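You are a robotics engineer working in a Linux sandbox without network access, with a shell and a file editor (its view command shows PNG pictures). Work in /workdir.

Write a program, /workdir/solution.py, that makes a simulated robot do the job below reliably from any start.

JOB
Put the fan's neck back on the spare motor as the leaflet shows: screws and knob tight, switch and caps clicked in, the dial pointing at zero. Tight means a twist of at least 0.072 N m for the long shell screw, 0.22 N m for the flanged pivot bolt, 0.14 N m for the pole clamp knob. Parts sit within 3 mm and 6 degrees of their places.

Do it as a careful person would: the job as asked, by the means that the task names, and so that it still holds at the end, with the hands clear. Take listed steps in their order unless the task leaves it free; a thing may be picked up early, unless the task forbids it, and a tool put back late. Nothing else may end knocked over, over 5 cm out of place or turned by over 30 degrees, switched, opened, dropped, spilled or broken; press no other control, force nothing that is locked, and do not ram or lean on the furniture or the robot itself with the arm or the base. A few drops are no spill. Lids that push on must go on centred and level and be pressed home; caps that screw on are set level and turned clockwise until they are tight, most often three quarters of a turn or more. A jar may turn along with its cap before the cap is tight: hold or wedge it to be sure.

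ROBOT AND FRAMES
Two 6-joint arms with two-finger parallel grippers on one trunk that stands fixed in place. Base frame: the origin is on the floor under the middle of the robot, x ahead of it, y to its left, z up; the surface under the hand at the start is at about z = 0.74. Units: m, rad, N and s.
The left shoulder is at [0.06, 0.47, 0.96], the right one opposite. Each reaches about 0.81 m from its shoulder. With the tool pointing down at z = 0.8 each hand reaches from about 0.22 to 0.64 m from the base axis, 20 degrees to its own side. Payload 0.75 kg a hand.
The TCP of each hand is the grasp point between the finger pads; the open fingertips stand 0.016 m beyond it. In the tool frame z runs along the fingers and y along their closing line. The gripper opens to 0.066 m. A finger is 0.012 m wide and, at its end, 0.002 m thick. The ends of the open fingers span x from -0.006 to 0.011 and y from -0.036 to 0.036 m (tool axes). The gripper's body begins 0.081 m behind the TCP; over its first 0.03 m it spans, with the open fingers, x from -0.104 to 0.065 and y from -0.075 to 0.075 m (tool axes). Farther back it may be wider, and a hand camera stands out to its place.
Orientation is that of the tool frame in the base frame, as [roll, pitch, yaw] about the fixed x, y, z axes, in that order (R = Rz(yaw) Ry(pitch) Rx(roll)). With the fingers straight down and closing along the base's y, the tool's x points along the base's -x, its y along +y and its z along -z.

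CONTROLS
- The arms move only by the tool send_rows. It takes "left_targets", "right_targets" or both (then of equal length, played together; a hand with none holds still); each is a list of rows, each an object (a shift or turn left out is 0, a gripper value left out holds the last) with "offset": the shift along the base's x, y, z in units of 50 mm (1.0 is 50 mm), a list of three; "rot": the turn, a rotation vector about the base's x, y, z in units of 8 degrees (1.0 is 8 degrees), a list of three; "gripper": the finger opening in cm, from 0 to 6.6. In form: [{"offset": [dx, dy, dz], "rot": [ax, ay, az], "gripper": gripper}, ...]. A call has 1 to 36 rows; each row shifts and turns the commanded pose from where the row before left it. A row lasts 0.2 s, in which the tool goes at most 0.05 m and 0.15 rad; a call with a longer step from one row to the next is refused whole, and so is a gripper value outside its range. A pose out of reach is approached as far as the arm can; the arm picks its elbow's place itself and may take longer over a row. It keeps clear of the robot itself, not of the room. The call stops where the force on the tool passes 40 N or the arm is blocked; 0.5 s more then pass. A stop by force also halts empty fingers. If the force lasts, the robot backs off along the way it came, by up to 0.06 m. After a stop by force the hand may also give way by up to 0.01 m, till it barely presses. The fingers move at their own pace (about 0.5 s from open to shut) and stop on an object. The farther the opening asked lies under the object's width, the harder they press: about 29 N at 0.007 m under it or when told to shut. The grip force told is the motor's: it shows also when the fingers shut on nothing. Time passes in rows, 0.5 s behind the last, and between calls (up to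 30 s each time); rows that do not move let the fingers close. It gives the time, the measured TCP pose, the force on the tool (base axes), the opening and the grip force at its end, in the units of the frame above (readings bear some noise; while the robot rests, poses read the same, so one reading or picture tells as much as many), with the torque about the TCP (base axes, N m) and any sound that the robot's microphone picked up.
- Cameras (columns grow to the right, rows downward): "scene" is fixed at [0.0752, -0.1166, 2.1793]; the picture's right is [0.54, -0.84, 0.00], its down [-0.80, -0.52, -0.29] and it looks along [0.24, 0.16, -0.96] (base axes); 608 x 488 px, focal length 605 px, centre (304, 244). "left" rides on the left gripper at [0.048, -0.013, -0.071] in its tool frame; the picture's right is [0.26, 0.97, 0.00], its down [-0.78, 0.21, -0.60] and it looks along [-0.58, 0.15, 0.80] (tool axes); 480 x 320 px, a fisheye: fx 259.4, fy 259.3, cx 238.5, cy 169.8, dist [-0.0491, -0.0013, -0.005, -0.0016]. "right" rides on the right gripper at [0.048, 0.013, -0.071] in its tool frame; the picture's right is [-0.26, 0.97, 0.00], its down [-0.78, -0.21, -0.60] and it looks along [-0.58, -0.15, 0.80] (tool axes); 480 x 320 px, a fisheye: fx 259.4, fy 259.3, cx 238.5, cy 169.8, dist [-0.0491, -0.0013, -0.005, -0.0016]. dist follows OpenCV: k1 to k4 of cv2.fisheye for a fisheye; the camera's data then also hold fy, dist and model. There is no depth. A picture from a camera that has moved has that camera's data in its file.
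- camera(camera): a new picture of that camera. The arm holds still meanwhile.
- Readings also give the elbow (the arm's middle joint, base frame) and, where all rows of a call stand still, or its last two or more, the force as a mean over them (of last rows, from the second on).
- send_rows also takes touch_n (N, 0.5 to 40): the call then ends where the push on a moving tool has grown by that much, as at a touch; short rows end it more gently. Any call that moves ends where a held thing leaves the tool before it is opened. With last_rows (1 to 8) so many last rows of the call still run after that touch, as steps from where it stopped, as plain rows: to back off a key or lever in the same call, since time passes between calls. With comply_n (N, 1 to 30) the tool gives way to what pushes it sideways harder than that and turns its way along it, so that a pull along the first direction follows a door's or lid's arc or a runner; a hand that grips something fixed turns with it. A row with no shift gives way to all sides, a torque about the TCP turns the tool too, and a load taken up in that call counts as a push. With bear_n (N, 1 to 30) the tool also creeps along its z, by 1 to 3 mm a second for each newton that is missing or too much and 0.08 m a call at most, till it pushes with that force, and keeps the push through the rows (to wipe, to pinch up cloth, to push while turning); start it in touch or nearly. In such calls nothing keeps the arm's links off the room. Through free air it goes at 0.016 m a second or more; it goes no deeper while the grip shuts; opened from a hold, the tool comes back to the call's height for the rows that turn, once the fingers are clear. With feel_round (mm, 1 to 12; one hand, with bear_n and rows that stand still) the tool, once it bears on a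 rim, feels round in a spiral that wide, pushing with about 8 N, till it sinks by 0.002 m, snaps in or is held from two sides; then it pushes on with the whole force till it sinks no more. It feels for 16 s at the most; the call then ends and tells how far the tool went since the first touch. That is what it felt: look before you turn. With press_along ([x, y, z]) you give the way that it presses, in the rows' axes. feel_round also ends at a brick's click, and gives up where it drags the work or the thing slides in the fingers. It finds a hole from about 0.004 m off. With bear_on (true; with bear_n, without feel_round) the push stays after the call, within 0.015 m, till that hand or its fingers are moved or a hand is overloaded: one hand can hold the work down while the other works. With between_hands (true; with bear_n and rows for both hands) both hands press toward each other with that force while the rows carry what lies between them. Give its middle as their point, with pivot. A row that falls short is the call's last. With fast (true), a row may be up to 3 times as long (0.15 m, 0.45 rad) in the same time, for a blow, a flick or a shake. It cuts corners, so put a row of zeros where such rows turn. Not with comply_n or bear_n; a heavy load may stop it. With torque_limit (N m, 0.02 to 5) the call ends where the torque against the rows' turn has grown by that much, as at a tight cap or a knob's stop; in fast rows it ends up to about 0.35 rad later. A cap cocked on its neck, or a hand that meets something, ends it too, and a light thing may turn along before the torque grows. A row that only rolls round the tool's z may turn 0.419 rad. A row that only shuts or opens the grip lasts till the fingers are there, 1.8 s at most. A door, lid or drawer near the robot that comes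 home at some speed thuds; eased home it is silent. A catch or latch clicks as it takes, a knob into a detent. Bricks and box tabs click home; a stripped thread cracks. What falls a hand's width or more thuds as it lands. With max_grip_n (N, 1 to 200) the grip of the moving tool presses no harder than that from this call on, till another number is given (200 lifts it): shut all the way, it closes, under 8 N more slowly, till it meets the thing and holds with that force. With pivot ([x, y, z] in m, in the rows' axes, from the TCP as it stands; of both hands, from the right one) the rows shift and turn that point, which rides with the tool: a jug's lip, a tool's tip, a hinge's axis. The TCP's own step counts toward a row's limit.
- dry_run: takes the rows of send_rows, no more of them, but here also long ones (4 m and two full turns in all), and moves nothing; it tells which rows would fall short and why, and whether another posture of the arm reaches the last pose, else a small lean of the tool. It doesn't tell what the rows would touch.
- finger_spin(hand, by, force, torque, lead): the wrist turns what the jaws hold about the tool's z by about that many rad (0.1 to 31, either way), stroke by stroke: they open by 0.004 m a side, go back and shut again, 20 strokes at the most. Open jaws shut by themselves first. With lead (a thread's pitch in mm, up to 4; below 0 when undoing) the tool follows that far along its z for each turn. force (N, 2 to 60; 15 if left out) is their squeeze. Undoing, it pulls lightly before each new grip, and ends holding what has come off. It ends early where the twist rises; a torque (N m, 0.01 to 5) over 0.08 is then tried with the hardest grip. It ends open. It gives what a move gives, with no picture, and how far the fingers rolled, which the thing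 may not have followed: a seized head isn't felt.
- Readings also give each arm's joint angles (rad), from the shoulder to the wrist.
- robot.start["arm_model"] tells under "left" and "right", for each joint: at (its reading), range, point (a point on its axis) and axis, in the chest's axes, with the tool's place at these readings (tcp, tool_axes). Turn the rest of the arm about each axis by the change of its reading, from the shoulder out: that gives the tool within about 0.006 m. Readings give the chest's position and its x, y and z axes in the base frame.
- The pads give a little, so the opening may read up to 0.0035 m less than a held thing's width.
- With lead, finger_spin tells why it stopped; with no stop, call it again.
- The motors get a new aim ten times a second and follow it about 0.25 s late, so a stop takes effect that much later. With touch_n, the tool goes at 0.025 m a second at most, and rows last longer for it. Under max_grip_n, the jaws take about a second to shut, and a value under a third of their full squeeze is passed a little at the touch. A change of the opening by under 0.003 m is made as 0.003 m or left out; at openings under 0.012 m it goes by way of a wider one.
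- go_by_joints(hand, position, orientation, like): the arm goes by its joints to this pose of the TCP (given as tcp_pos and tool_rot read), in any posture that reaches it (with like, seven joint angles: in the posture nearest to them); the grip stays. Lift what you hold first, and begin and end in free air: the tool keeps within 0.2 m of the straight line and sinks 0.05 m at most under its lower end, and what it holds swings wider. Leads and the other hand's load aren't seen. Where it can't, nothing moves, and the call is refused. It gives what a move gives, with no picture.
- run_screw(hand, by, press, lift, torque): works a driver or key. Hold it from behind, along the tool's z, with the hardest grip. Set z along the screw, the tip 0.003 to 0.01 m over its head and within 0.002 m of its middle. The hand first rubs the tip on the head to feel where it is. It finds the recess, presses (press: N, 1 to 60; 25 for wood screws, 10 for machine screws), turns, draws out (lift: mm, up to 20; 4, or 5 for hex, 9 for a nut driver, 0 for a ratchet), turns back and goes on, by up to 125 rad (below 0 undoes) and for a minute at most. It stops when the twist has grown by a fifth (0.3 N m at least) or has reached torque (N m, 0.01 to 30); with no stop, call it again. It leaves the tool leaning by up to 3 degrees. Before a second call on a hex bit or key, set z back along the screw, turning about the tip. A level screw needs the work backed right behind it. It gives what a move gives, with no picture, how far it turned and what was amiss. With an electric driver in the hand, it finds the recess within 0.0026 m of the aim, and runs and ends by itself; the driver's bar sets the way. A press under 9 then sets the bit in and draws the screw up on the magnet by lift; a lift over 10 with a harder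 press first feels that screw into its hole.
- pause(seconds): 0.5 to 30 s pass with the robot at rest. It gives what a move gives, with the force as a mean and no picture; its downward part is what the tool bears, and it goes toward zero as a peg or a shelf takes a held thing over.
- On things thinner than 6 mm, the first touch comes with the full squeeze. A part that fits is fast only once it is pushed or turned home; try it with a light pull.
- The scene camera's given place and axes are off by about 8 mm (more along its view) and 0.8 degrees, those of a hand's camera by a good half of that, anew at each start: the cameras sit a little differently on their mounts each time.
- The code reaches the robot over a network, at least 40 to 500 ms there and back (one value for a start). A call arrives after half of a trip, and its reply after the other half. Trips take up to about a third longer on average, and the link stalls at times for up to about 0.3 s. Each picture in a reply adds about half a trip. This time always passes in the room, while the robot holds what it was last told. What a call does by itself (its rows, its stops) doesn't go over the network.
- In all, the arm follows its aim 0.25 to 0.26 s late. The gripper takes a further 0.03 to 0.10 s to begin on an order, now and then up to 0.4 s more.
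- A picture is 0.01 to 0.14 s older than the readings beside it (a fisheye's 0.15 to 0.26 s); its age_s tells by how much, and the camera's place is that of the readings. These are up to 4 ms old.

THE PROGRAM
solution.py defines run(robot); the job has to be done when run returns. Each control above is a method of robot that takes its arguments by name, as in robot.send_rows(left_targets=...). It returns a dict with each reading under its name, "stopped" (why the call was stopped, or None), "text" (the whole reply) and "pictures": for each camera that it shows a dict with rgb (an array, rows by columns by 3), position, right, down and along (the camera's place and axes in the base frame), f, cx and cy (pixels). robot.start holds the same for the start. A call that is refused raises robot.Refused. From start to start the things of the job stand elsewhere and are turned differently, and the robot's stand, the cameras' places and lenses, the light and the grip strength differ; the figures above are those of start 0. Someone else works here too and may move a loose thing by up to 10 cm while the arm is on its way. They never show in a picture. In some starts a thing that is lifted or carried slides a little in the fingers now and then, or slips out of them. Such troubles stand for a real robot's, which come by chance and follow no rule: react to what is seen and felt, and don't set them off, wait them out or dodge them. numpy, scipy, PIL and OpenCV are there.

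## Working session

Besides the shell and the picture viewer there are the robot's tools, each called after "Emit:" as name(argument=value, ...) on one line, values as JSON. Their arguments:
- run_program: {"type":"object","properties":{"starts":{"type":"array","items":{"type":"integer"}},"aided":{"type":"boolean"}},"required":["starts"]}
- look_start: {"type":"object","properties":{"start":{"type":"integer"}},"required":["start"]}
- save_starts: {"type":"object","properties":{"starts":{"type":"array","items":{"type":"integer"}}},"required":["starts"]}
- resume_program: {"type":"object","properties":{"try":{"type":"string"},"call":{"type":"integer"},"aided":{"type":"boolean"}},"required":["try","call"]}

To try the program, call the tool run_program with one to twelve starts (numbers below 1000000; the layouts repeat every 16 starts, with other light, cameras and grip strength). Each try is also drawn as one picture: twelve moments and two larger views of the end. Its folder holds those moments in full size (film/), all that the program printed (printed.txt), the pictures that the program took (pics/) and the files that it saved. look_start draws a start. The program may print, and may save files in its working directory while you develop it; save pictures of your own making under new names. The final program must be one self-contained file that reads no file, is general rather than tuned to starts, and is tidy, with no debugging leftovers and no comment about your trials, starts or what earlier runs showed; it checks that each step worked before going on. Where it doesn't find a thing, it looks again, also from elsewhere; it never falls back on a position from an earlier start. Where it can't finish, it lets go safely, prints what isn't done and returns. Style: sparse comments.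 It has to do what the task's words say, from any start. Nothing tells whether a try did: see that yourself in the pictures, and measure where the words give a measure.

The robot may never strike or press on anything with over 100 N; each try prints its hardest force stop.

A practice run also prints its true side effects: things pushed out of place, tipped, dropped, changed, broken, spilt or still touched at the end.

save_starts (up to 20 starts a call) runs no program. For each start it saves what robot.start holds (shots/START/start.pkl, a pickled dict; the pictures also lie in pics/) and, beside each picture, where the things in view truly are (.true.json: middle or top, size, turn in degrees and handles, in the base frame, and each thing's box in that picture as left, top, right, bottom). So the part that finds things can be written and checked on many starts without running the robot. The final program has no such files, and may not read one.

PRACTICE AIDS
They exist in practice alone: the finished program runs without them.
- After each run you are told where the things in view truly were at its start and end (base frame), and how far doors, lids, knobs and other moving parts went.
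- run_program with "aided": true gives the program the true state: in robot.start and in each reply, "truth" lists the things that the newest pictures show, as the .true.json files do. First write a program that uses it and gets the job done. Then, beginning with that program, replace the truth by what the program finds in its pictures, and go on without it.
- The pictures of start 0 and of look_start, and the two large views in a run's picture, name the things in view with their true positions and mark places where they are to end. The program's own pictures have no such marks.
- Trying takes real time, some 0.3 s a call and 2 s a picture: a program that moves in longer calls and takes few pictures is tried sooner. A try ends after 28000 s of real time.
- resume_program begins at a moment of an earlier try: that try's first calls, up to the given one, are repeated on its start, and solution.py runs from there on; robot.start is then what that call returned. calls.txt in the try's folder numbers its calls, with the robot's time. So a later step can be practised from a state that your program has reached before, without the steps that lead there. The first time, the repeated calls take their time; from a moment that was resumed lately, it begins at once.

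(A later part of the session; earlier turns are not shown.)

```bash
cd /workdir; cat src/j_job.py src/e_parts.py
```

```text
# ---------------------------------------------------------------- the job

PUSH = 32


class Job(Driving):
    def insert(self, arm, key, goal):
        """Sets the held part into its seat, feeling round for it where it doesn't go in; tells whether it did."""
        part, seat = arm.held, SEATS[key]
        spin = inv(self.seat_of(key)) @ lifted(goal, -seat.drop)
        self.go(arm, self.hover(arm, goal @ inv(arm.grasp), arm.width, seat.entry - seat.drop + 18 * MM))
        arm.clicked = False
        for aside in PECKS:
            self.check_seat(arm, key)
            T, lead = pose(aside) @ self.seat_of(key) @ spin @ inv(arm.grasp), apply(arm.grasp, seat.lead)
            if not np.isfinite(self.effort(arm, lifted(T, seat.drop + 5 * MM)[None], arm.width, self.things(), 40)[0]):
                break
            self.come_down(arm, lifted(T, seat.entry), 4 * MM, lead)
            note("picture", arm)
            arm.dip(lifted(T, seat.entry - 2.5 * MM), lead, 2)
            self.sink(arm, arm.height(T, lead) - (seat.drop or -1.5 * MM), lead)
            note("inserted", arm, T, lead)
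            entered = arm.height(T, lead) < max(seat.entry - 3 * MM, 2.3 * MM)
            if seat.push:
                self.press(arm, PUSH, lead)
                note("inserted", arm, T, lead)
            if arm.clicked or entered:
                self.withdraw(arm)
                part.T = self.seat_of(key) @ spin
                return True
            arm.glide(lifted(T, seat.entry + 6 * MM))
        arm.glide(self.hover(arm, arm.tool, arm.width, 10 * MM))
        return False

    def press_home(self, key):
        """Presses on a part's top with the fingertips; tells whether it clicked."""
        height, opening = SEATS[key].push
        arm, T = self.stance(apply(self.seat_of(key), EZ * height))
        self.go(arm, self.hover(arm, T, opening), opening)
        self.come_down(arm, T, 8 * MM, TIP, within=1 * MM)
        arm.clicked = False
        self.sink(arm, 10 * MM, TIP)
        self.press(arm, PUSH, TIP)
        note("inserted", arm, T, TIP)
        self.withdraw(arm)
        return arm.clicked

    def seated(self, arm, key):
        """Looks whether a part sits in its place, in doubt from other sides too; if not, its pose is what the pictures show."""
        part, seat, pictures = self.parts[key], SEATS[key], [self.look(arm)]
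        T = lifted(part.T, seat.drop * bool(seat.thread))
        for again in (True, False):
            home, astray = (Fit(part.shape, T, part.doubt(T, *doubt), pictures, self.things(part), (3, 2, 1))
                            for doubt in (((0.6, 0.6, 0.6 + 2 * bool(seat.thread)), 1), (3, 6)))
            note("refine", part, pictures, home)
            note("refine", part, pictures, astray)
            near = norm(apply(astray.T - T, part.shape.middle)) < 2.5 * MM and angle(astray.T[:3, 2], T[:3, 2]) < 5
            good = home.score > max(0.15, 0.75 * astray.score) or near and astray.score > 0.2
            if good or not again:
                part.T = home.T if good else astray.T
                return good
            top = np.r_[apply(T, part.shape.middle)[:2], apply(T, part.points)[:, 2].max() + 15 * MM]
            pictures += self.tour(top[None], np.ones(1), 2, 0.12)

    def seats(self, key):
        return lifted(self.seat_of(key), SEATS[key].drop) @ self.parts[key].turns

    def advance(self, key):
        """Moves a part one leg toward its seat; tells whether it is in there now."""
        part, seat = self.parts[key], SEATS[key]
        take, stops = self.route(part, self.seats(key))
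        note("route", part, take, stops)
        if not np.isfinite(take.cost):
            return self.make_room(key)
        self.take(part, take)
        goal = None if stops else self.placing(take.arm, self.seats(key))
        if goal is None or not self.insert(take.arm, key, goal):
            self.set_down(take.arm, stops or self.stops(part, self.seats(key), self.things()))
            return False
        clicked = take.arm.clicked
        part.fitted = clicked or self.seated(take.arm, key) and (not seat.push or self.press_home(key))
        return part.fitted

    def move_aside(self, key, obstacles=()):
        part = self.parts[key]
        take = self.snatch(part, self.things(part))
        note("route", part, take, True)
        if not np.isfinite(take.cost):
            return self.make_room(key)
        things = [*self.things(), *obstacles]
        self.take(part, take)
        poses, there, _ = self.stops(part, part.T[None], things, (0.3, 0.38, -0.25))
        self.set_down(take.arm, (poses, there, 3 * (poses[:, 0, 2, 2] != part.stays[0][2, 2])))
        return True

    def make_room(self, key):
        """Moves the loose part aside that lies nearest to one which can't be taken."""
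        part = self.parts[key]
        gaps = {k: self.distance(apply(part.T, part.points), [(p.shape, p.T)]).min() for k, p in self.parts.items()
                if p is not part and p.T is not None and not p.fitted and k not in SCREW_HOLES}
        for other in sorted(gaps, key=gaps.get):
            if gaps[other] < FAR and np.isfinite(self.snatch(self.parts[other], self.things(self.parts[other])).cost):
                self.persist(other, self.move_aside)
                return False
        raise Trouble(f"there is no way to take the {part.name}")

    def clear_cradle(self):
        """Moves the parts aside that the shells would come to stand over."""
        lower = self.seat_of("lower")
        shells = [(self.parts["lower"].shape, lower), (self.parts["upper"].shape, lower @ SEATS["upper"].T)]
        fixed = self.things(*self.parts.values())
        for key, part in self.parts.items():
            if part.T is None or part.fitted or key in ("lower", *SCREW_HOLES):
                continue
            if self.distance(apply(part.T, part.points), shells, 0.13).min() < 0.12:
                later = self.snatch(part, fixed + shells[:1 + (SEATS[key].base != "lower")], 4)
                if later.cost > self.snatch(part, fixed, 4).cost + 2:
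                    self.persist(key, functools.partial(self.move_aside, obstacles=shells))

    def recover(self, key):
        """Frees the hands after a mishap, and finds the part again."""
        part, arm = self.parts[key], self.busy
        if any(arm.held is self.driver for arm in self.arms):
            return arm.glide(lifted(arm.tool, 15 * MM))
        if arm.held is not None:
            arm.grip(0)
            if arm.width > EMPTY:
                arm.glide(self.hover(arm, arm.tool, arm.width, 10 * MM))
                self.check_grasp(arm, self.look(arm))
                return self.set_down(arm, self.stops(part, self.seats(key), self.things()))
        self.withdraw(arm)
        if not part.fitted:
            self.regain(part)

    def persist(self, key, step):
        """Repeats a step till it tells that it is done, recovering from mishaps between."""
        mishaps, troubled = [], False
        note("key", key)
        for _ in range(12):
            try:
                if troubled:
                    self.recover(key)
                troubled = False
                if step(key):
                    return
            except (Trouble, self.robot.Refused) as trouble:
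                note("TROUBLE", trouble)
                mishaps.append(trouble)
                troubled = True
                if len(mishaps) > 4:
                    break
        raise Trouble(mishaps[-1] if mishaps else f"the {self.parts[key].name} doesn't go into its place")

    def fit_part(self, key):
        if key == "lower":
            self.clear_cradle()
        if not self.parts[key].fitted:
            self.persist(key, self.advance)
        if SEATS[key].thread:
            note("snapshot", "turn_" + key)
            self.persist(key, self.twirl)
        for fastener in dict(screw2=("screw1", "screw2"), bolt=("bolt",)).get(key, ()):
            note("snapshot", "drive_" + fastener)
            self.persist(fastener, self.drive)
        self.stow_driver()


# ---------------------------------------------------------------- the parts

ROUND = 24
# Redness and brightness beside the table's wood.
BLACK, WHITE, GREY, STEEL, RED, BROWN, ORANGE = (0, -1.8), (0, 0.9), (0, 0.4), (0, 0), (0.85, -0.9), (0.35, -0.9), (0.35, -0.3)


def hand_points():
    """Points of the shut right hand: place, the way it goes as the jaws open, and the room that it needs."""
    rows = []
    for side, z in itertools.product((1, -1), (15.6, 12, 8, 3, -3, -10, -19, -30, -41)):
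        s = (15.6 - z) / 56.6
        for x, y in itertools.product(np.linspace(-3.4 - 5.6 * s, 8.6 + 11.4 * s, 3), (5 * s, 2 + 21 * s)):
            rows.append((x, side * y, z, side, 0.6 + 4 * s))
    rows += [(x, side * y, z, side, 6) for side in (1, -1) for x in (-12, 9, 30) for y, z in ((4, -55), (25, -55), (28, -70))]
    rows += [(x, side * 34, -88, side, 16) for side in (1, -1) for x in (-15, 15)]
    rows += [(x, y, -92, 0, 18) for x in (-22, 0, 22) for y in np.linspace(-46, 46, 5)]
    rows += [(x, y, -98, 0, 18) for x in (-10, 10) for y in (-61, 61)]
    rows += [(x, y, z, 0, room) for y in (-12, 12) for x, z, room in (
        (-93, -100, 24), (-72, -110, 24), (-45, -118, 22), (-12, -125, 29), (12, -125, 29))]
    rows += [(54, 15, -79, 0, 16), (40, 10, -93, 0, 15)]
    rows += [(0, 0, z, 0, 39) for z in (-150, -175)]
    return np.array(rows) * [MM, MM, MM, 0.5, MM]


HAND = hand_points()


def pinch(z, width, x=0.0, across=(0,), dislike=0.0, askew=0):
    """Places where the pads can close on a part: frame (closing along its y), width, a cost, and how far askew will do to fetch it."""
    return [(shift(x, 0, z) @ (turn(EZ, a) if np.isscalar(a) else a), width * MM, dislike, askew) for a in across]


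class Thing:
    """A shape, and T, where it is believed to be."""

    def __init__(self, shape, T=None):
        self.shape, self.T, self.sure = shape, T, False


class Part(Thing):
    """A loose part, the ways it can rest and those it may be set down in. It looks the same after 1 / fold of a turn about its z."""

    def __init__(self, name, shape, fold, colour, pinches, rests=(0,), stays=None):
        super().__init__(shape)
        self.name, self.fold, self.colour, self.fitted, self.wound = name, fold, colour, False, 0.0
        self.turns = spun(2, np.arange(fold) * 2 * np.pi / fold)
        points = np.vstack([shape.edges(eye)[:, :3] for eye in (EX, EY)])
        self.points = points[np.unique((points / (0.13 * shape.radius)).round(), axis=0, return_index=True)[1]]
        leans = [[turn(EY, r) if np.isscalar(r) else r for r in ways] for ways in (rests, stays or rests[:1])]
        self.rests, self.stays = ([lifted(R, -(points @ R[2, :3]).min()) for R in ways] for ways in leans)
        grips = [(F @ turn(EZ, flip) @ turn(EY, tilt) @ DOWN @ pose(-PAD), *rest)
                 for F, *rest in pinches for flip in ((0, 180) if fold % 2 or F[2, 1] or F[0, 3] else (0,)) for tilt in np.arange(-180, 180, 7.5)]
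        grips = [g for g in grips if shape.distance(apply(g[0], HAND[:, :3] + HAND[:, 3:4] * EY * (g[1] + 2 * MM))).min() > 0]
        self.grips, self.widths, self.dislikes, self.askews = map(np.array, zip(*grips))

    def resting(self, T):
        """The rest that is nearest to a pose."""
        return max(self.rests, key=lambda rest: ((T @ self.turns)[:, 2, :3] @ rest[2, :3]).max())

    def settled(self, T, floor):
        """The pose in which it comes to rest when let go at T."""
        rest = self.resting(T)
        T = max(T @ self.turns, key=lambda T: T[2, :3] @ rest[2, :3])
        R = T @ inv(rest)
        rest = turn(EZ, heading([R[0, 0] + R[1, 1], R[1, 0] - R[0, 1]])) @ rest
        return pose([*(apply(T, self.shape.middle) - apply(rest, self.shape.middle))[:2], floor]) @ rest

    def doubt(self, T, mm, degrees):
        """Covariance in the part's frame, from deviations about its middle in the axes that T is given in."""
        A = adjoint(inv(T) @ pose(apply(T, self.shape.middle)))
        A[5] *= self.fold != ROUND
        return A @ spread(mm, degrees) @ A.T


def make_parts():
    around, flat = np.arange(0, 180, 30), turn(EX, 90)
    screws = [Part(f"{side} shell screw", screw_shape(), ROUND, STEEL, pinch(42.5, 8.2) + pinch(24, 4.8, dislike=1, askew=40), (87,))
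              for side in ("left", "right")]
    return dict(
        ring=Part("tilt ring", ring_shape(), ROUND, BLACK, pinch(5, 37.4) + pinch(7, 37.4, dislike=0.3)),
        lower=Part("lower shell", lower_shape(), 1, WHITE, pinch(28, 38.6, -59), (0, 180)),
        switch=Part("switch", switch_shape(), 4, BROWN, pinch(18, 27.5) + pinch(14, 27.5, dislike=0.5, askew=20), (0, 90), (0, 90)),
        terminal=Part("terminal block", terminal_shape(), 2, ORANGE,
                      pinch(16, 13.4, askew=40) + pinch(16, 31.4, across=(90,)), (0, flat, 90)),
        capacitor=Part("capacitor", capacitor_shape(), 2, BLACK, pinch(21, 13.6, askew=40) + pinch(21, 31.7, across=(90,)), (0, flat)),
        sleeve=Part("pole sleeve", sleeve_shape(), ROUND, BLACK, pinch(0, 31.8, askew=40) + pinch(0, 51, across=(flat,), dislike=1, askew=10)
                    + pinch(-17, 31.8, dislike=1, askew=20) + pinch(17, 31.8, dislike=1, askew=20)
                    + pinch(-22, 7, 13.5, (90,), 3, 60) + pinch(22, 7, 13.5, (90,), 3, 60), (90, 0)),
        upper=Part("upper shell", upper_shape(), 1, WHITE, pinch(25, 14.4, -79.5, (90,))),
        screw1=screws[0],
        screw2=screws[1],
        washer=Part("washer", washer_shape(), ROUND, RED, pinch(3.6, 27.4) + pinch(5, 27.4, dislike=0.3) + pinch(6, 27.4, dislike=1)),
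        bolt=Part("pivot bolt", bolt_shape(), ROUND, STEEL, pinch(25, 20.8) + pinch(14, 4.6, dislike=1, askew=50)
                  + pinch(26.5, 8, -7, (turn(EY, 19) @ flat,), dislike=2, askew=20), (71, 180), (71, 90)),
        bush=Part("cord bush", bush_shape(), ROUND, BLACK, pinch(13, 15.8), (0, 90, 180), (0, 90)),
        cap=Part("pivot cap", cap_shape(), ROUND, GREY, pinch(8, 34.6)),
        knob=Part("clamp knob", knob_shape(), 8, BLACK, pinch(22, 29.6, across=(0, 15, 30), askew=20)
                  + pinch(18.5, 29.6, across=(0, 22), dislike=1), (52, 90, 0, 180, 148), (52, 86)),
        dial=Part("dial", dial_shape(), 1, BLACK, pinch(18, 6.4) + pinch(8, 34, across=around, dislike=0.3)),
    )


class Seat:
    """Where a part goes on its base part. It first meets something `entry` millimetres higher, with its point `lead`."""

    def __init__(self, base, T, entry, lead=(0, 0, 0), drop=0.0, push=(), thread=None):
        self.base, self.T, self.push, self.thread = base, T, [v * MM for v in push], thread
        self.entry, self.lead, self.drop = entry * MM, np.array(lead) * MM, drop * MM


class Thread:
    """The twist that a fastener needs, its pitch and turns, the height of its recess if any, and where the fingertips hold it.

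    They follow its advance by a share.
    """

    def __init__(self, torque, pitch, turns, head, level, width, follow):
        self.torque, self.turns, self.follow = torque, turns, follow
        self.pitch, self.head, self.level, self.width = np.array([pitch, head, level, width]) * MM


# In the leaflet's order.
SEATS = dict(
    ring=Seat(None, shift(0, 0, 57.7), 21.5),
    lower=Seat(None, shift(-71.7, 0, 46), 13, (71.7, 0, 20.5)),
    switch=Seat("lower", shift(0, 0, 9.7), 5, push=(27.7, 14)),
    terminal=Seat("lower", shift(26.5, 0, 9.7) @ turn(EZ, 90), 5),
    capacitor=Seat("lower", shift(-26.5, 0, 9.7) @ turn(EZ, 90), 5),
    sleeve=Seat("lower", shift(-77, 0, 29.6) @ turn(EY, 90), 16, drop=5),
    upper=Seat("lower", shift(0, 0, 30), 13),
    screw1=Seat("upper", shift(0, 34.8, -10.8), 40.3, drop=5, thread=Thread(0.072, 0.8, 5.8, 43.9, 42.6, 8.2, 0.5)),
    screw2=Seat("upper", shift(0, -34.8, -10.8), 40.3, drop=5, thread=Thread(0.072, 0.8, 5.8, 43.9, 42.6, 8.2, 0.5)),
    washer=Seat(None, shift(0, 0, 75.9), 3.5),
    bolt=Seat(None, shift(0, 0, 56.3), 23, drop=6, thread=Thread(0.22, 1.0, 5.8, 29.3, 27.2, 9.2, 1)),
    bush=Seat("upper", shift(31, 0, 30.1), 6.3, push=(17.8, 8)),
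    cap=Seat(None, shift(0, 0, 75.2), 10, push=(14, 12)),
    knob=Seat("upper", shift(-79.5, 0, 20), 11, drop=5, thread=Thread(0.14, 0.8, 3, 0, 19.5, 31, 0.5)),
    dial=Seat("upper", shift(0, 0, 30.5) @ turn(EZ, 90), 6.5, push=(22.9, 0)),
)
```

```bash
cd /workdir; cat src/f_room.py; cat dev/m_job.py dev/hooks.py dev/mk.py
```

```text
# ---------------------------------------------------------------- finding a way

FAR = 40 * MM


def lattice(low, high, step):
    """Points on the table, rows along x and columns along y."""
    x, y = np.meshgrid(np.arange(low[0], high[0], step), np.arange(low[1], high[1], step), indexing="ij")
    return np.stack([x, y, np.full(x.shape, TABLE)], -1)


Take = collections.namedtuple("Take", "cost arm grip tool opening", defaults=[None] * 4)


class Room:
    """What stands where, and which moves keep clear of it."""

    def __init__(self, robot):
        self.robot = robot
        self.arms = [Arm(robot, "left"), Arm(robot, "right")]
        fixtures = cradle_shape() + stands_shape()
        self.wood = fixtures + Shape([box(*TOP, (-20, 0))])
        self.bench = Thing(fixtures + motor_shape() + surroundings_shape())
        self.leaflet = Thing(leaflet_shape())
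        self.trunk = Thing(Shape([box((-150, 155), 1210, (700, 805))]), np.eye(4))
        self.parts = make_parts()
        self.driver = Part("screwdriver", driver_shape(), 4, None, pinch(109, 27), (95,))
        self.hand, self.busy = hand_shape(), self.arms[0]
        self.random = np.random.default_rng(0)

    def things(self, *but):
        """All that stands round the busy hand, among it the other hand if that holds something out."""
        but += (self.busy.held,)
        found = [(p.shape, p.T) for p in (self.bench, self.leaflet, self.trunk, self.driver, *self.parts.values()) if p.T is not None and p not in but]
        return found + [(self.hand, arm.tool) for arm in self.arms if arm.held is not None and arm is not self.busy]

    def distance(self, points, things, limit=FAR):
        """From points to the nearest of the things, up to a limit."""
        flat = points.reshape(-1, 3)
        out = np.full(len(flat), limit)
        for shape, T in things:
            ids = np.flatnonzero(((flat - apply(T, shape.middle)) ** 2).sum(1) < (shape.radius + limit) ** 2)
            local = apply(inv(T), flat[ids])
            close = (local.max(0, initial=-9) > shape.lows - limit) & (local.min(0, initial=9) < shape.highs + limit)
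            for i in np.flatnonzero(close.all(1)):
                near = ((local > shape.lows[i] - limit) & (local < shape.highs[i] + limit)).all(1)
                if near.any():
                    out[ids[near]] = np.minimum(out[ids[near]], shape.solids[i].distance(local[near]))
        return out.reshape(points.shape[:-1])

    def clearance(self, arm, q, opening, things, load=None, enough=10 * MM):
        """The least room to spare around the hand, the forearm and a load, for a stack of joint values."""
        elbow, wrist, tool = (arm.base(arm.errors) @ T for T in arm.chain(q + arm.errors[6:12]))
        local = HAND[:, :3] + HAND[:, 3:4] * EY * (np.zeros(len(q)) + opening)[:, None, None]
        local[..., 1] *= -np.sign(arm.shoulder[1])
        needs = HAND[:, 4]
        if load is not None:
            local, needs = np.concatenate([local, np.tile(load, (len(q), 1, 1))], 1), np.r_[needs, np.zeros(len(load))]
        points = local @ tool[:, :3, :3].transpose(0, 2, 1) + tool[:, None, :3, 3]
        forearm = wrist[:, None, :3, 3] + np.linspace(0, 0.7, 7)[:, None] * (elbow - wrist)[:, None, :3, 3]
        points, needs = np.concatenate([points, forearm], 1), np.r_[needs, np.linspace(41, 52, 7) * MM]
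        spare = np.minimum((points[..., 2] - TABLE - needs + 4 * np.maximum(points[..., 2] - TABLE - needs, 0)).min(1), enough)
        for group in (needs < 11 * MM, needs >= 11 * MM):
            gaps = self.distance(points[:, group], things, needs[group].max() + enough) - needs[group]
            spare = np.minimum(spare, gaps.min(1))
        return spare

    def effort(self, arm, tools, openings, things, sloping=14):
        """A cost for each tool pose; infinite where the hand can't come down to it or its jaws slope too much."""
        cost = np.full(len(tools), np.inf)
        tilt, slope = np.arccos(np.clip(-tools[:, 2, 2], -1, 1)) / DEG, np.abs(tools[:, 2, 1]) / (sloping * DEG)
        ids = np.flatnonzero((tilt < 63) & (slope < 1))
        q, above = arm.joints(tools[ids]), arm.joints(lifted(tools[ids], 35 * MM))
        stretch = np.maximum(arm.stretch(q), arm.stretch(above))
        cost[ids] = ((tilt[ids] / 32) ** 2 + 5 * slope[ids] ** 2 + 0.03 * q[:, 5] ** 2 + np.exp((0.2 - q[:, 4]) / 0.12)
                     + 2 * np.exp((stretch - REACH) / (8 * MM)))
        ok = arm.allows(q) & arm.allows(above) & (np.abs(q[:, 5]) < 2.9) & (stretch < REACH - 3 * MM)
        for joints, weight in ((q, 0.6), (above, 0.4)):
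            if ok.any():
                spare = self.clearance(arm, joints[ok], (np.zeros(len(tools)) + openings)[ids[ok]], things, enough=5 * MM)
                cost[ids[ok]] += weight * (1 - spare / (5 * MM)) ** 2
                ok[ok] = spare >= 0
        cost[ids[~ok]] = np.inf
        return cost

    def grip_costs(self, part, poses, things, slack=9 * MM):
        """For each arm and each of a part's grips the least cost over equivalent poses, and the tool pose that has it."""
        tools, openings = poses[:, None] @ part.grips, np.tile(part.widths, len(poses)) + slack
        cost = np.array([self.effort(arm, np.concatenate(tools), openings, things).reshape(len(poses), -1) for arm in self.arms])
        return cost.min(1) + part.dislikes / 2, tools[cost.argmin(1), range(len(part.grips))]

    def snatch(self, part, things, rounds=9):
        """The cheapest way found to take a part, be it askew, which will do for moving it to a better place."""
        pads, best = (part.T @ part.turns)[:, None] @ part.grips @ pose(PAD), Take(np.inf)
        upright = np.argwhere((pads[..., 2, 2] < -0.4) & (np.abs(pads[..., 2, 1]) < 0.14 + np.abs(pads[..., 2, 1]).min(0)))
        for tries in range(rounds if len(upright) else 0):
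            turns, grips = self.random.choice(upright, 5000 * (1 + tries)).T
            skews, slopes, rises = self.random.uniform(-1, 1, (3, len(grips))) ** (1 if tries else 3)
            skews, slopes, chosen = skews * part.askews[grips] * DEG, slopes * 30 * DEG, pads[turns, grips]
            headings, aslant = np.arctan2(chosen[:, 1, 1], chosen[:, 0, 1]), np.arccos(np.cos(skews) * np.cos(slopes))
            tools = spun(2, headings + skews) @ spun(1, slopes) @ spun(2, -headings) @ chosen
            tools[:, :3, 3] = chosen[:, :3, 3] + np.abs(rises * slopes * part.widths[grips] / 4)[:, None] * EZ
            tools, openings = tools @ pose(-PAD), (part.widths[grips] + 14 * MM * np.sin(aslant)) / np.cos(aslant) + 7 * MM
            openings = np.minimum(openings, WIDEST)
            for arm in self.arms:
                cost = self.effort(arm, tools, openings, [*things, (part.shape, part.T)], 32) + part.dislikes[grips] + (skews / 0.45) ** 2
                if cost.min() < best.cost:
                    best = Take(cost.min(), arm, *(values[cost.argmin()] for values in (grips, tools, openings)))
            if best.cost < 3 + 1.5 * tries:
                break
        return best

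    def stops(self, part, seats, things, sides=(0, 0.07, -0.07, 0.22, -0.2)):
        """Ways to set a part down at roomy places: the equivalent poses, their grips' costs, and the cost from there to a seat."""
        front = apply(self.bench.T, EX * TOP[0][0] * MM)[0]
        points = lattice((max(front + 0.05, 0.26), -0.36), (0.48, 0.55), 0.01).reshape(-1, 3)
        room = self.distance(points + np.array([3, 60])[:, None, None] * MM * EZ, things, part.shape.radius + 32 * MM).min(0)
        stays = [(stay, 5 * abs(stay[2, 2] - part.resting(stay)[2, 2])) for stay in part.stays]
        if not any(np.allclose(part.resting(part.T), stay) for stay in part.stays):
            stays.append((part.resting(part.T), 2))
        stops, dislikes = [], []
        for side in sides:
            spot = points[(5 * room - np.hypot(points[:, 0] - 0.32, points[:, 1] - side)).argmax()]
            room = room - (np.linalg.norm(points - spot, axis=1) < 0.045)
            for stay, dislike in stays:
                for yaw in np.arange(0, 360 / (part.fold if abs(stay[2, 2]) > 0.99 else 1), 45):
                    T = turn(EZ, yaw) @ stay
                    stops.append(pose(spot - apply(T, part.shape.middle) * [1, 1, 0]) @ T @ part.turns)
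                    dislikes.append(1 + dislike)
        there = np.array([self.grip_costs(part, poses, things)[0] for poses in stops])
        onward = self.grip_costs(part, seats, self.things(part), 4 * MM)[0]
        for _ in range(3):
            remaining = (there + onward).min((1, 2)) + dislikes
            onward = np.minimum(onward, (there + remaining[:, None, None]).min(0))
        return np.array(stops), there, remaining

    def route(self, part, seats):
        """How to take a part on its cheapest way to a seat, and the stops if it has to be set down between."""
        things, stops = self.things(part), None
        first, tools = self.grip_costs(part, part.T @ part.turns, things)
        total = first + self.grip_costs(part, seats, things, 4 * MM)[0]
        if total.min() > 1.5:
            stops = _, there, remaining = self.stops(part, seats, things)
            via = first + (there + remaining[:, None, None]).min(0)
            moved = remaining[[part.resting(T) is part.resting(part.T) for T in stops[0][:, 0]]].min() + 2
            if moved < min(via.min(), total.min()):
                take = self.snatch(part, things)
                if take.cost + moved < min(via.min(), total.min()):
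                    return take, stops
            total, stops = (via, stops) if via.min() < total.min() else (total, None)
        side, grip = np.unravel_index(total.argmin(), total.shape)
        return Take(total.min(), self.arms[side], grip, tools[side, grip], part.widths[grip] + 7 * MM), stops

    def way(self, arm, goal, width):
        """A path to joint values over and round whatever stands between."""
        load, things = None if arm.held is None else apply(arm.grasp, arm.held.points), self.things()
        ends = self.clearance(arm, np.array([arm.q, goal]), width, things, load, 25 * MM)
        ways = []
        for swing, rise in itertools.product((0, 0.3, -0.3), (0, 0.06, 0.12, 0.2, 0.3, 0.45, 0.6)):
            stops = [arm.q, *(np.clip(q + rise * np.array([swing, -1, 0, 0, 1, 0]), *arm.limits) for q in (arm.q, goal) if rise), goal]
            path = sum((arm.paced(a, b) for a, b in zip(stops, stops[1:])), [])
            fine = np.vstack([np.linspace(a, b, 2, endpoint=False) for a, b in zip([arm.q, *path], path)])
            gone = np.r_[0, np.cumsum(np.abs(np.diff(fine, axis=0)) @ [0.5, 0.5, 0.35, 0.2, 0.2, 0.1])]
            wanted = np.minimum(np.minimum(ends[0] + gone / 5, ends[1] + (gone[-1] - gone) / 5), 25 * MM) - 3 * MM
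            spare = self.clearance(arm, fine, width, things, load, 25 * MM)
            if spare.min() > min(ends.min(), 0) - 3 * MM:
                if (spare > wanted).all():
                    return path
                ways.append(((spare - wanted / 2).min() + spare.min(), path))
        if not ways:
            raise Trouble("there is no clear way")
        return max(ways, key=lambda way: way[0])[1]

    def travel(self, arm, goal, opening=None):
        self.busy = arm
        if opening is not None and opening < arm.width - 8 * MM:
            arm.grip(opening)
        arm.follow(self.way(arm, goal, max(arm.width, opening or 0)), opening, free=False)
        arm.nudge(np.zeros(6))
def main(job):
    if not CFG.get('state'):
        job.survey()
        for k,p in job.parts.items(): say('seen',k,p.sure,'MISSING' if p.T is None else off_truth(p,p.T))
    if CFG.get('first'): exec(CFG['first'],globals(),dict(job=job))
    for key in CFG.get('steps',list(SEATS)):
        snapshot(key)
        try:
            if key in CFG.get('exp',()):
                if not job.parts[key].fitted: job.persist(key,job.advance)
                snapshot('turn_'+key); globals()['exp_'+key](job)
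            else: job.fit_part(key)
        except Exception as e:
            say('FAILED',key,e if isinstance(e,Trouble) else traceback.format_exc()); print('FAILED',key,str(e)[:80])
            if any(a.held is job.driver for a in job.arms): break
            try: job.withdraw(job.busy)
            except Exception as e: say('no withdraw',e)
            if key in('lower','upper'): break
        if SPY.truth: say('RESULT',key,off_truth(job.parts[key],job.seat_of(key)))
def exp_screw2(job):
    if job.arms[0].held is None:
        for k in('screw1','screw2'): job.persist(k,job.twirl); snapshot('twirled')
        job.wield_driver(); snapshot('wield')
    for k in('screw1','screw2'): job.persist(k,job.drive)
    snapshot('stow'); job.stow_driver()


import pickle,time,os,traceback,re
np.set_printoptions(linewidth=220,suppress=True,precision=1)
cv2.setNumThreads(1)
class Spy:
    def __init__(s,r,n=0): s.r=r; s.start=r.start; s.Refused=r.Refused; s.n=n; s.last=r.start; s.truth=r.start.get('truth'); s.f=open('calls.pkl','wb'); pickle.dump((n,'start',{},r.start),s.f)
    def merge(s,new):
        if new: s.truth=[t for t in s.truth or [] if t['name'] not in [u['name'] for u in new]]+list(new)
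    def __getattr__(s,name):
        if name.startswith('__'): raise AttributeError(name)
        def call(**k):
            if time.time()-T0>CFG.get('limit',2400) or s.n-CFG.get('mark',s.n)>CFG.get('calls',260): raise SystemExit('limit')
            r=getattr(s.r,name)(**k); s.n+=1; s.merge(r.get('truth'))
            pickle.dump((s.n,name,k,{a:b for a,b in r.items() if a!='truth' or name=='camera'}),s.f)
            if 'clock' in r:
                s.last=r; t=[l for l in r['text'].split('\n') if l and not re.match(r'(head pan|left_|right_|chest|clock|truth|stops so|left joints allow|right joints allow)',l)]
                if t: say('TEXT',*t)
            return r
        return call
LOGF=None; SPY=None; JOB=None; T0=time.time()
def fmt(v): return ','.join('%.1f'%x for x in np.ravel(v))
def say(*w):
    print(SPY.n,'%.0fs'%SPY.last['clock'],*[fmt(x) if isinstance(x,np.ndarray) else '%.2f'%x if isinstance(x,float) else x for x in w],file=LOGF,flush=True)
def crop(p,part,T,name,others=()):
    X=apply(inv(p.T)@T,part.shape.middle[None]); k=min(6,150/(max(part.shape.radius*1.1,0.03)/norm(X)*260)); c=p.project(X)[0]
    M=np.array([[-k,0,150+k*c[0]],[0,-k,150+k*c[1]]]); im=cv2.warpAffine(p.rgb[:,:,::-1].copy(),M,(300,300),flags=cv2.INTER_CUBIC); E=p.visible(part.shape,T,list(others),3)
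    for q in (p.trace(E,T)[0]@M[:,:2].T+M[:,2] if len(E) else ()): cv2.circle(im,tuple(np.round(q*8).astype(int)),5,(255,255,0),-1,cv2.LINE_AA,3)
    cv2.putText(im,'%d %s'%(SPY.n,name),(3,14),0,0.5,(0,255,0),1); cv2.imwrite('ov/%04d_%s.jpg'%(SPY.n,name.replace(' ','_')),im)
def true_of(part):
    if not SPY.truth: return None
    if part is JOB.driver: return [t for t in SPY.truth if 'driver' in t['name']]
    key=[k for k,p in JOB.parts.items() if p is part][0]; c=[t for t in SPY.truth if NAMES.get(t['name'],'screw' if 'shell screw' in t['name'] else '')==key.rstrip('12')]
    return c
def off_truth(part,T):
    c=true_of(part)
    if not c: return ''
    m=apply(true_bench(SPY.truth)@inv(JOB.bench.T)@T,part.shape.middle); t=min(c,key=lambda t:norm(m-t['centre']))
    return 'est-true %s tilt %.0f/%s yaw %.0f/%s'%(fmt((m-t['centre'])*1000),angle(T[:3,2],EZ),t['tilt'],heading(T[:3,0]),t['yaw'])
def note(what,*a):
    if what in('refine','grasp'):
        part,pics,fit=a[:3]; T=a[3] if len(a)>3 else part.T; m=part.shape.middle
        say(what,part.name,'n',fit.count,'score',fit.score,'moved',(apply(fit.T,m)-apply(T,m))*1000,rotvec(fit.T[:3,:3]@T[:3,:3].T)/DEG,off_truth(part,fit.T),*a[4:])
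        crop(pics[-1],part,fit.T,what+' '+part.name,JOB.things(part))
    elif what in('settled','gripped','sink','press','inserted'):
        arm,T,pt=a; d=apply(arm.tool,pt)-apply(T,pt); j=arm.jacobian(arm.q,pt)[:3,1]
        if what=='settled': d[:2]-=j[:2]/j[2]*d[2]
        if what in('sink','press'): return print('   %s %s Fz%.0f;'%(what[0],fmt(d*1000) if what=='sink' else '%.1f'%((arm.tool[2,3]-TABLE)*1000),arm.force[2]),end='',file=LOGF)
        say(what,d*1000,'rot',rotvec(arm.tool[:3,:3]@T[:3,:3].T)/DEG,'F',arm.force,'w %.1f z %.1f'%(arm.width*1000,(arm.tool[2,3]-TABLE)*1000))
    elif what=='shot': crop(a[0].picture(),a[1],a[1].T,'shot '+a[1].name,JOB.things(a[1]))
    elif what in('found','fingers','screw'): pass
    elif what=='route':
        part,take,stops=a; say(what,part.name,float(take.cost),*([take.arm.side,'via' if stops else 'direct','tilt %.0f slope %.0f w %.0f open %.0f'%(angle(take.tool[:3,2],-EZ),take.tool[2,1]/DEG,part.widths[take.grip]*1e3,take.opening*1e3)] if take.arm else []))
    elif what=='key': CFG['key']=a[0]
    elif what=='snapshot': snapshot(a[0])
    elif what=='stroke':
        arm,pt=a[:2]; a=(0,*a); key=CFG['key']; part=JOB.parts[key]; c=true_of(part); t=min(c,key=lambda t:norm((true_bench(SPY.truth)@inv(JOB.bench.T)@part.T)[:3,3]-t['centre'])) if c else {}
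        say(what,'q5 %.2f w %.1f Fz %.0f'%(arm.q[5],arm.width*1000,arm.force[2]),(apply(arm.tool,pt)-apply(JOB.seat_of(key),EZ*SEATS[key].thread.head))*1000,'tw %.2f'%arm.twist(),t.get('centre'),t.get('yaw'),*[' '.join('%d'%round(x) for x in v) for v in a[3:]])
    elif what=='picture':
        arm=a[0]
        if CFG.get('extra') and arm.held is not None:
            p=arm.picture(); crop(p,arm.held,arm.tool@arm.grasp,'at '+arm.held.name,JOB.things()); say('held',off_truth(arm.held,arm.tool@arm.grasp))
    else: say(what,*a)
ARMKEYS=('errors','doubt','sightings','aim','way','lag','grasp')
def snapshot(key):
    J=JOB; pickle.dump(dict(n=SPY.n,start=SPY.start,truth=SPY.truth,bench=J.bench.T,driver=J.driver.T,memo=(J.meeting,J.collar_grip,{k:p.wound for k,p in J.parts.items()}),leaflet=J.leaflet.T,busy=J.arms.index(J.busy or J.arms[0]),parts={k:(p.T,p.sure,p.fitted) for k,p in J.parts.items()},arms=[{k:getattr(a,k) for k in ARMKEYS} for a in J.arms],held=[[k for k,p in dict(J.parts,driver=J.driver).items() if p is a.held] for a in J.arms]),open('state_%s.pkl'%key,'wb'))
    CFG['mark']=SPY.n; say('STEP',key,'real %.0f cpu %.0f'%(time.time()-T0,time.process_time()))
def begin(robot):
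    global LOGF,SPY,JOB
    CFG.update(CFG.get('by',{}).get(int(os.getcwd().split('start')[-1].split('_')[0]),{}))
    os.makedirs('ov',exist_ok=True); LOGF=open('log.txt','w'); SPY=Spy(robot)
    if CFG.get('state'):
        S=pickle.load(open('/workdir/runs/%s/state_%s.pkl'%CFG['state'],'rb')); SPY.start=S['start']; SPY.n=S['n']; SPY.truth=S.get('truth'); SPY.merge(robot.start.get('truth'))
    JOB=Job(SPY)
    if CFG.get('state'):
        JOB.bench.T=S['bench']; JOB.driver.T=S.get('driver',JOB.bench.T@DRIVER_HOLE)
        JOB.leaflet.T,JOB.leaflet.sure,JOB.busy=S['leaflet'],True,JOB.arms[S['busy']]
        for k,v in S['parts'].items(): JOB.parts[k].T,JOB.parts[k].sure,JOB.parts[k].fitted=v
        for a,d in zip(JOB.arms,S['arms']): a.__dict__.update(d); a.read(robot.start)
        for a,h in zip(JOB.arms,S['held']): a.held=dict(JOB.parts,driver=JOB.driver)[h[0]] if h else None
        if len(S.get('memo') or ())==3:
            JOB.meeting,JOB.collar_grip,w=S['memo']
            for k in w: JOB.parts[k].wound=w[k]
    return JOB
def run(robot):
    job=begin(robot)
    try: main(job)
    except (Exception,SystemExit): say(traceback.format_exc()); print(traceback.format_exc()[-200:])
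    snapshot('end'); SPY.f.close()
# mk.py main.py "dict(...)"  -> development build ; mk.py final -> plain build
import sys,glob,re
src=re.sub(r'~(?=-?\d)','',''.join(open(f).read() for f in sorted(glob.glob('/workdir/src/[a-y]_*.py'))))
R=lambda f:open('/workdir/dev/'+f).read()
open('/workdir/solution.py','w').write("import os\nos.environ['OPENBLAS_NUM_THREADS']='1'\n"+src+R('aid.py')+R('hooks.py')+'CFG=%s\n'%sys.argv[2]+R(sys.argv[1]))
```

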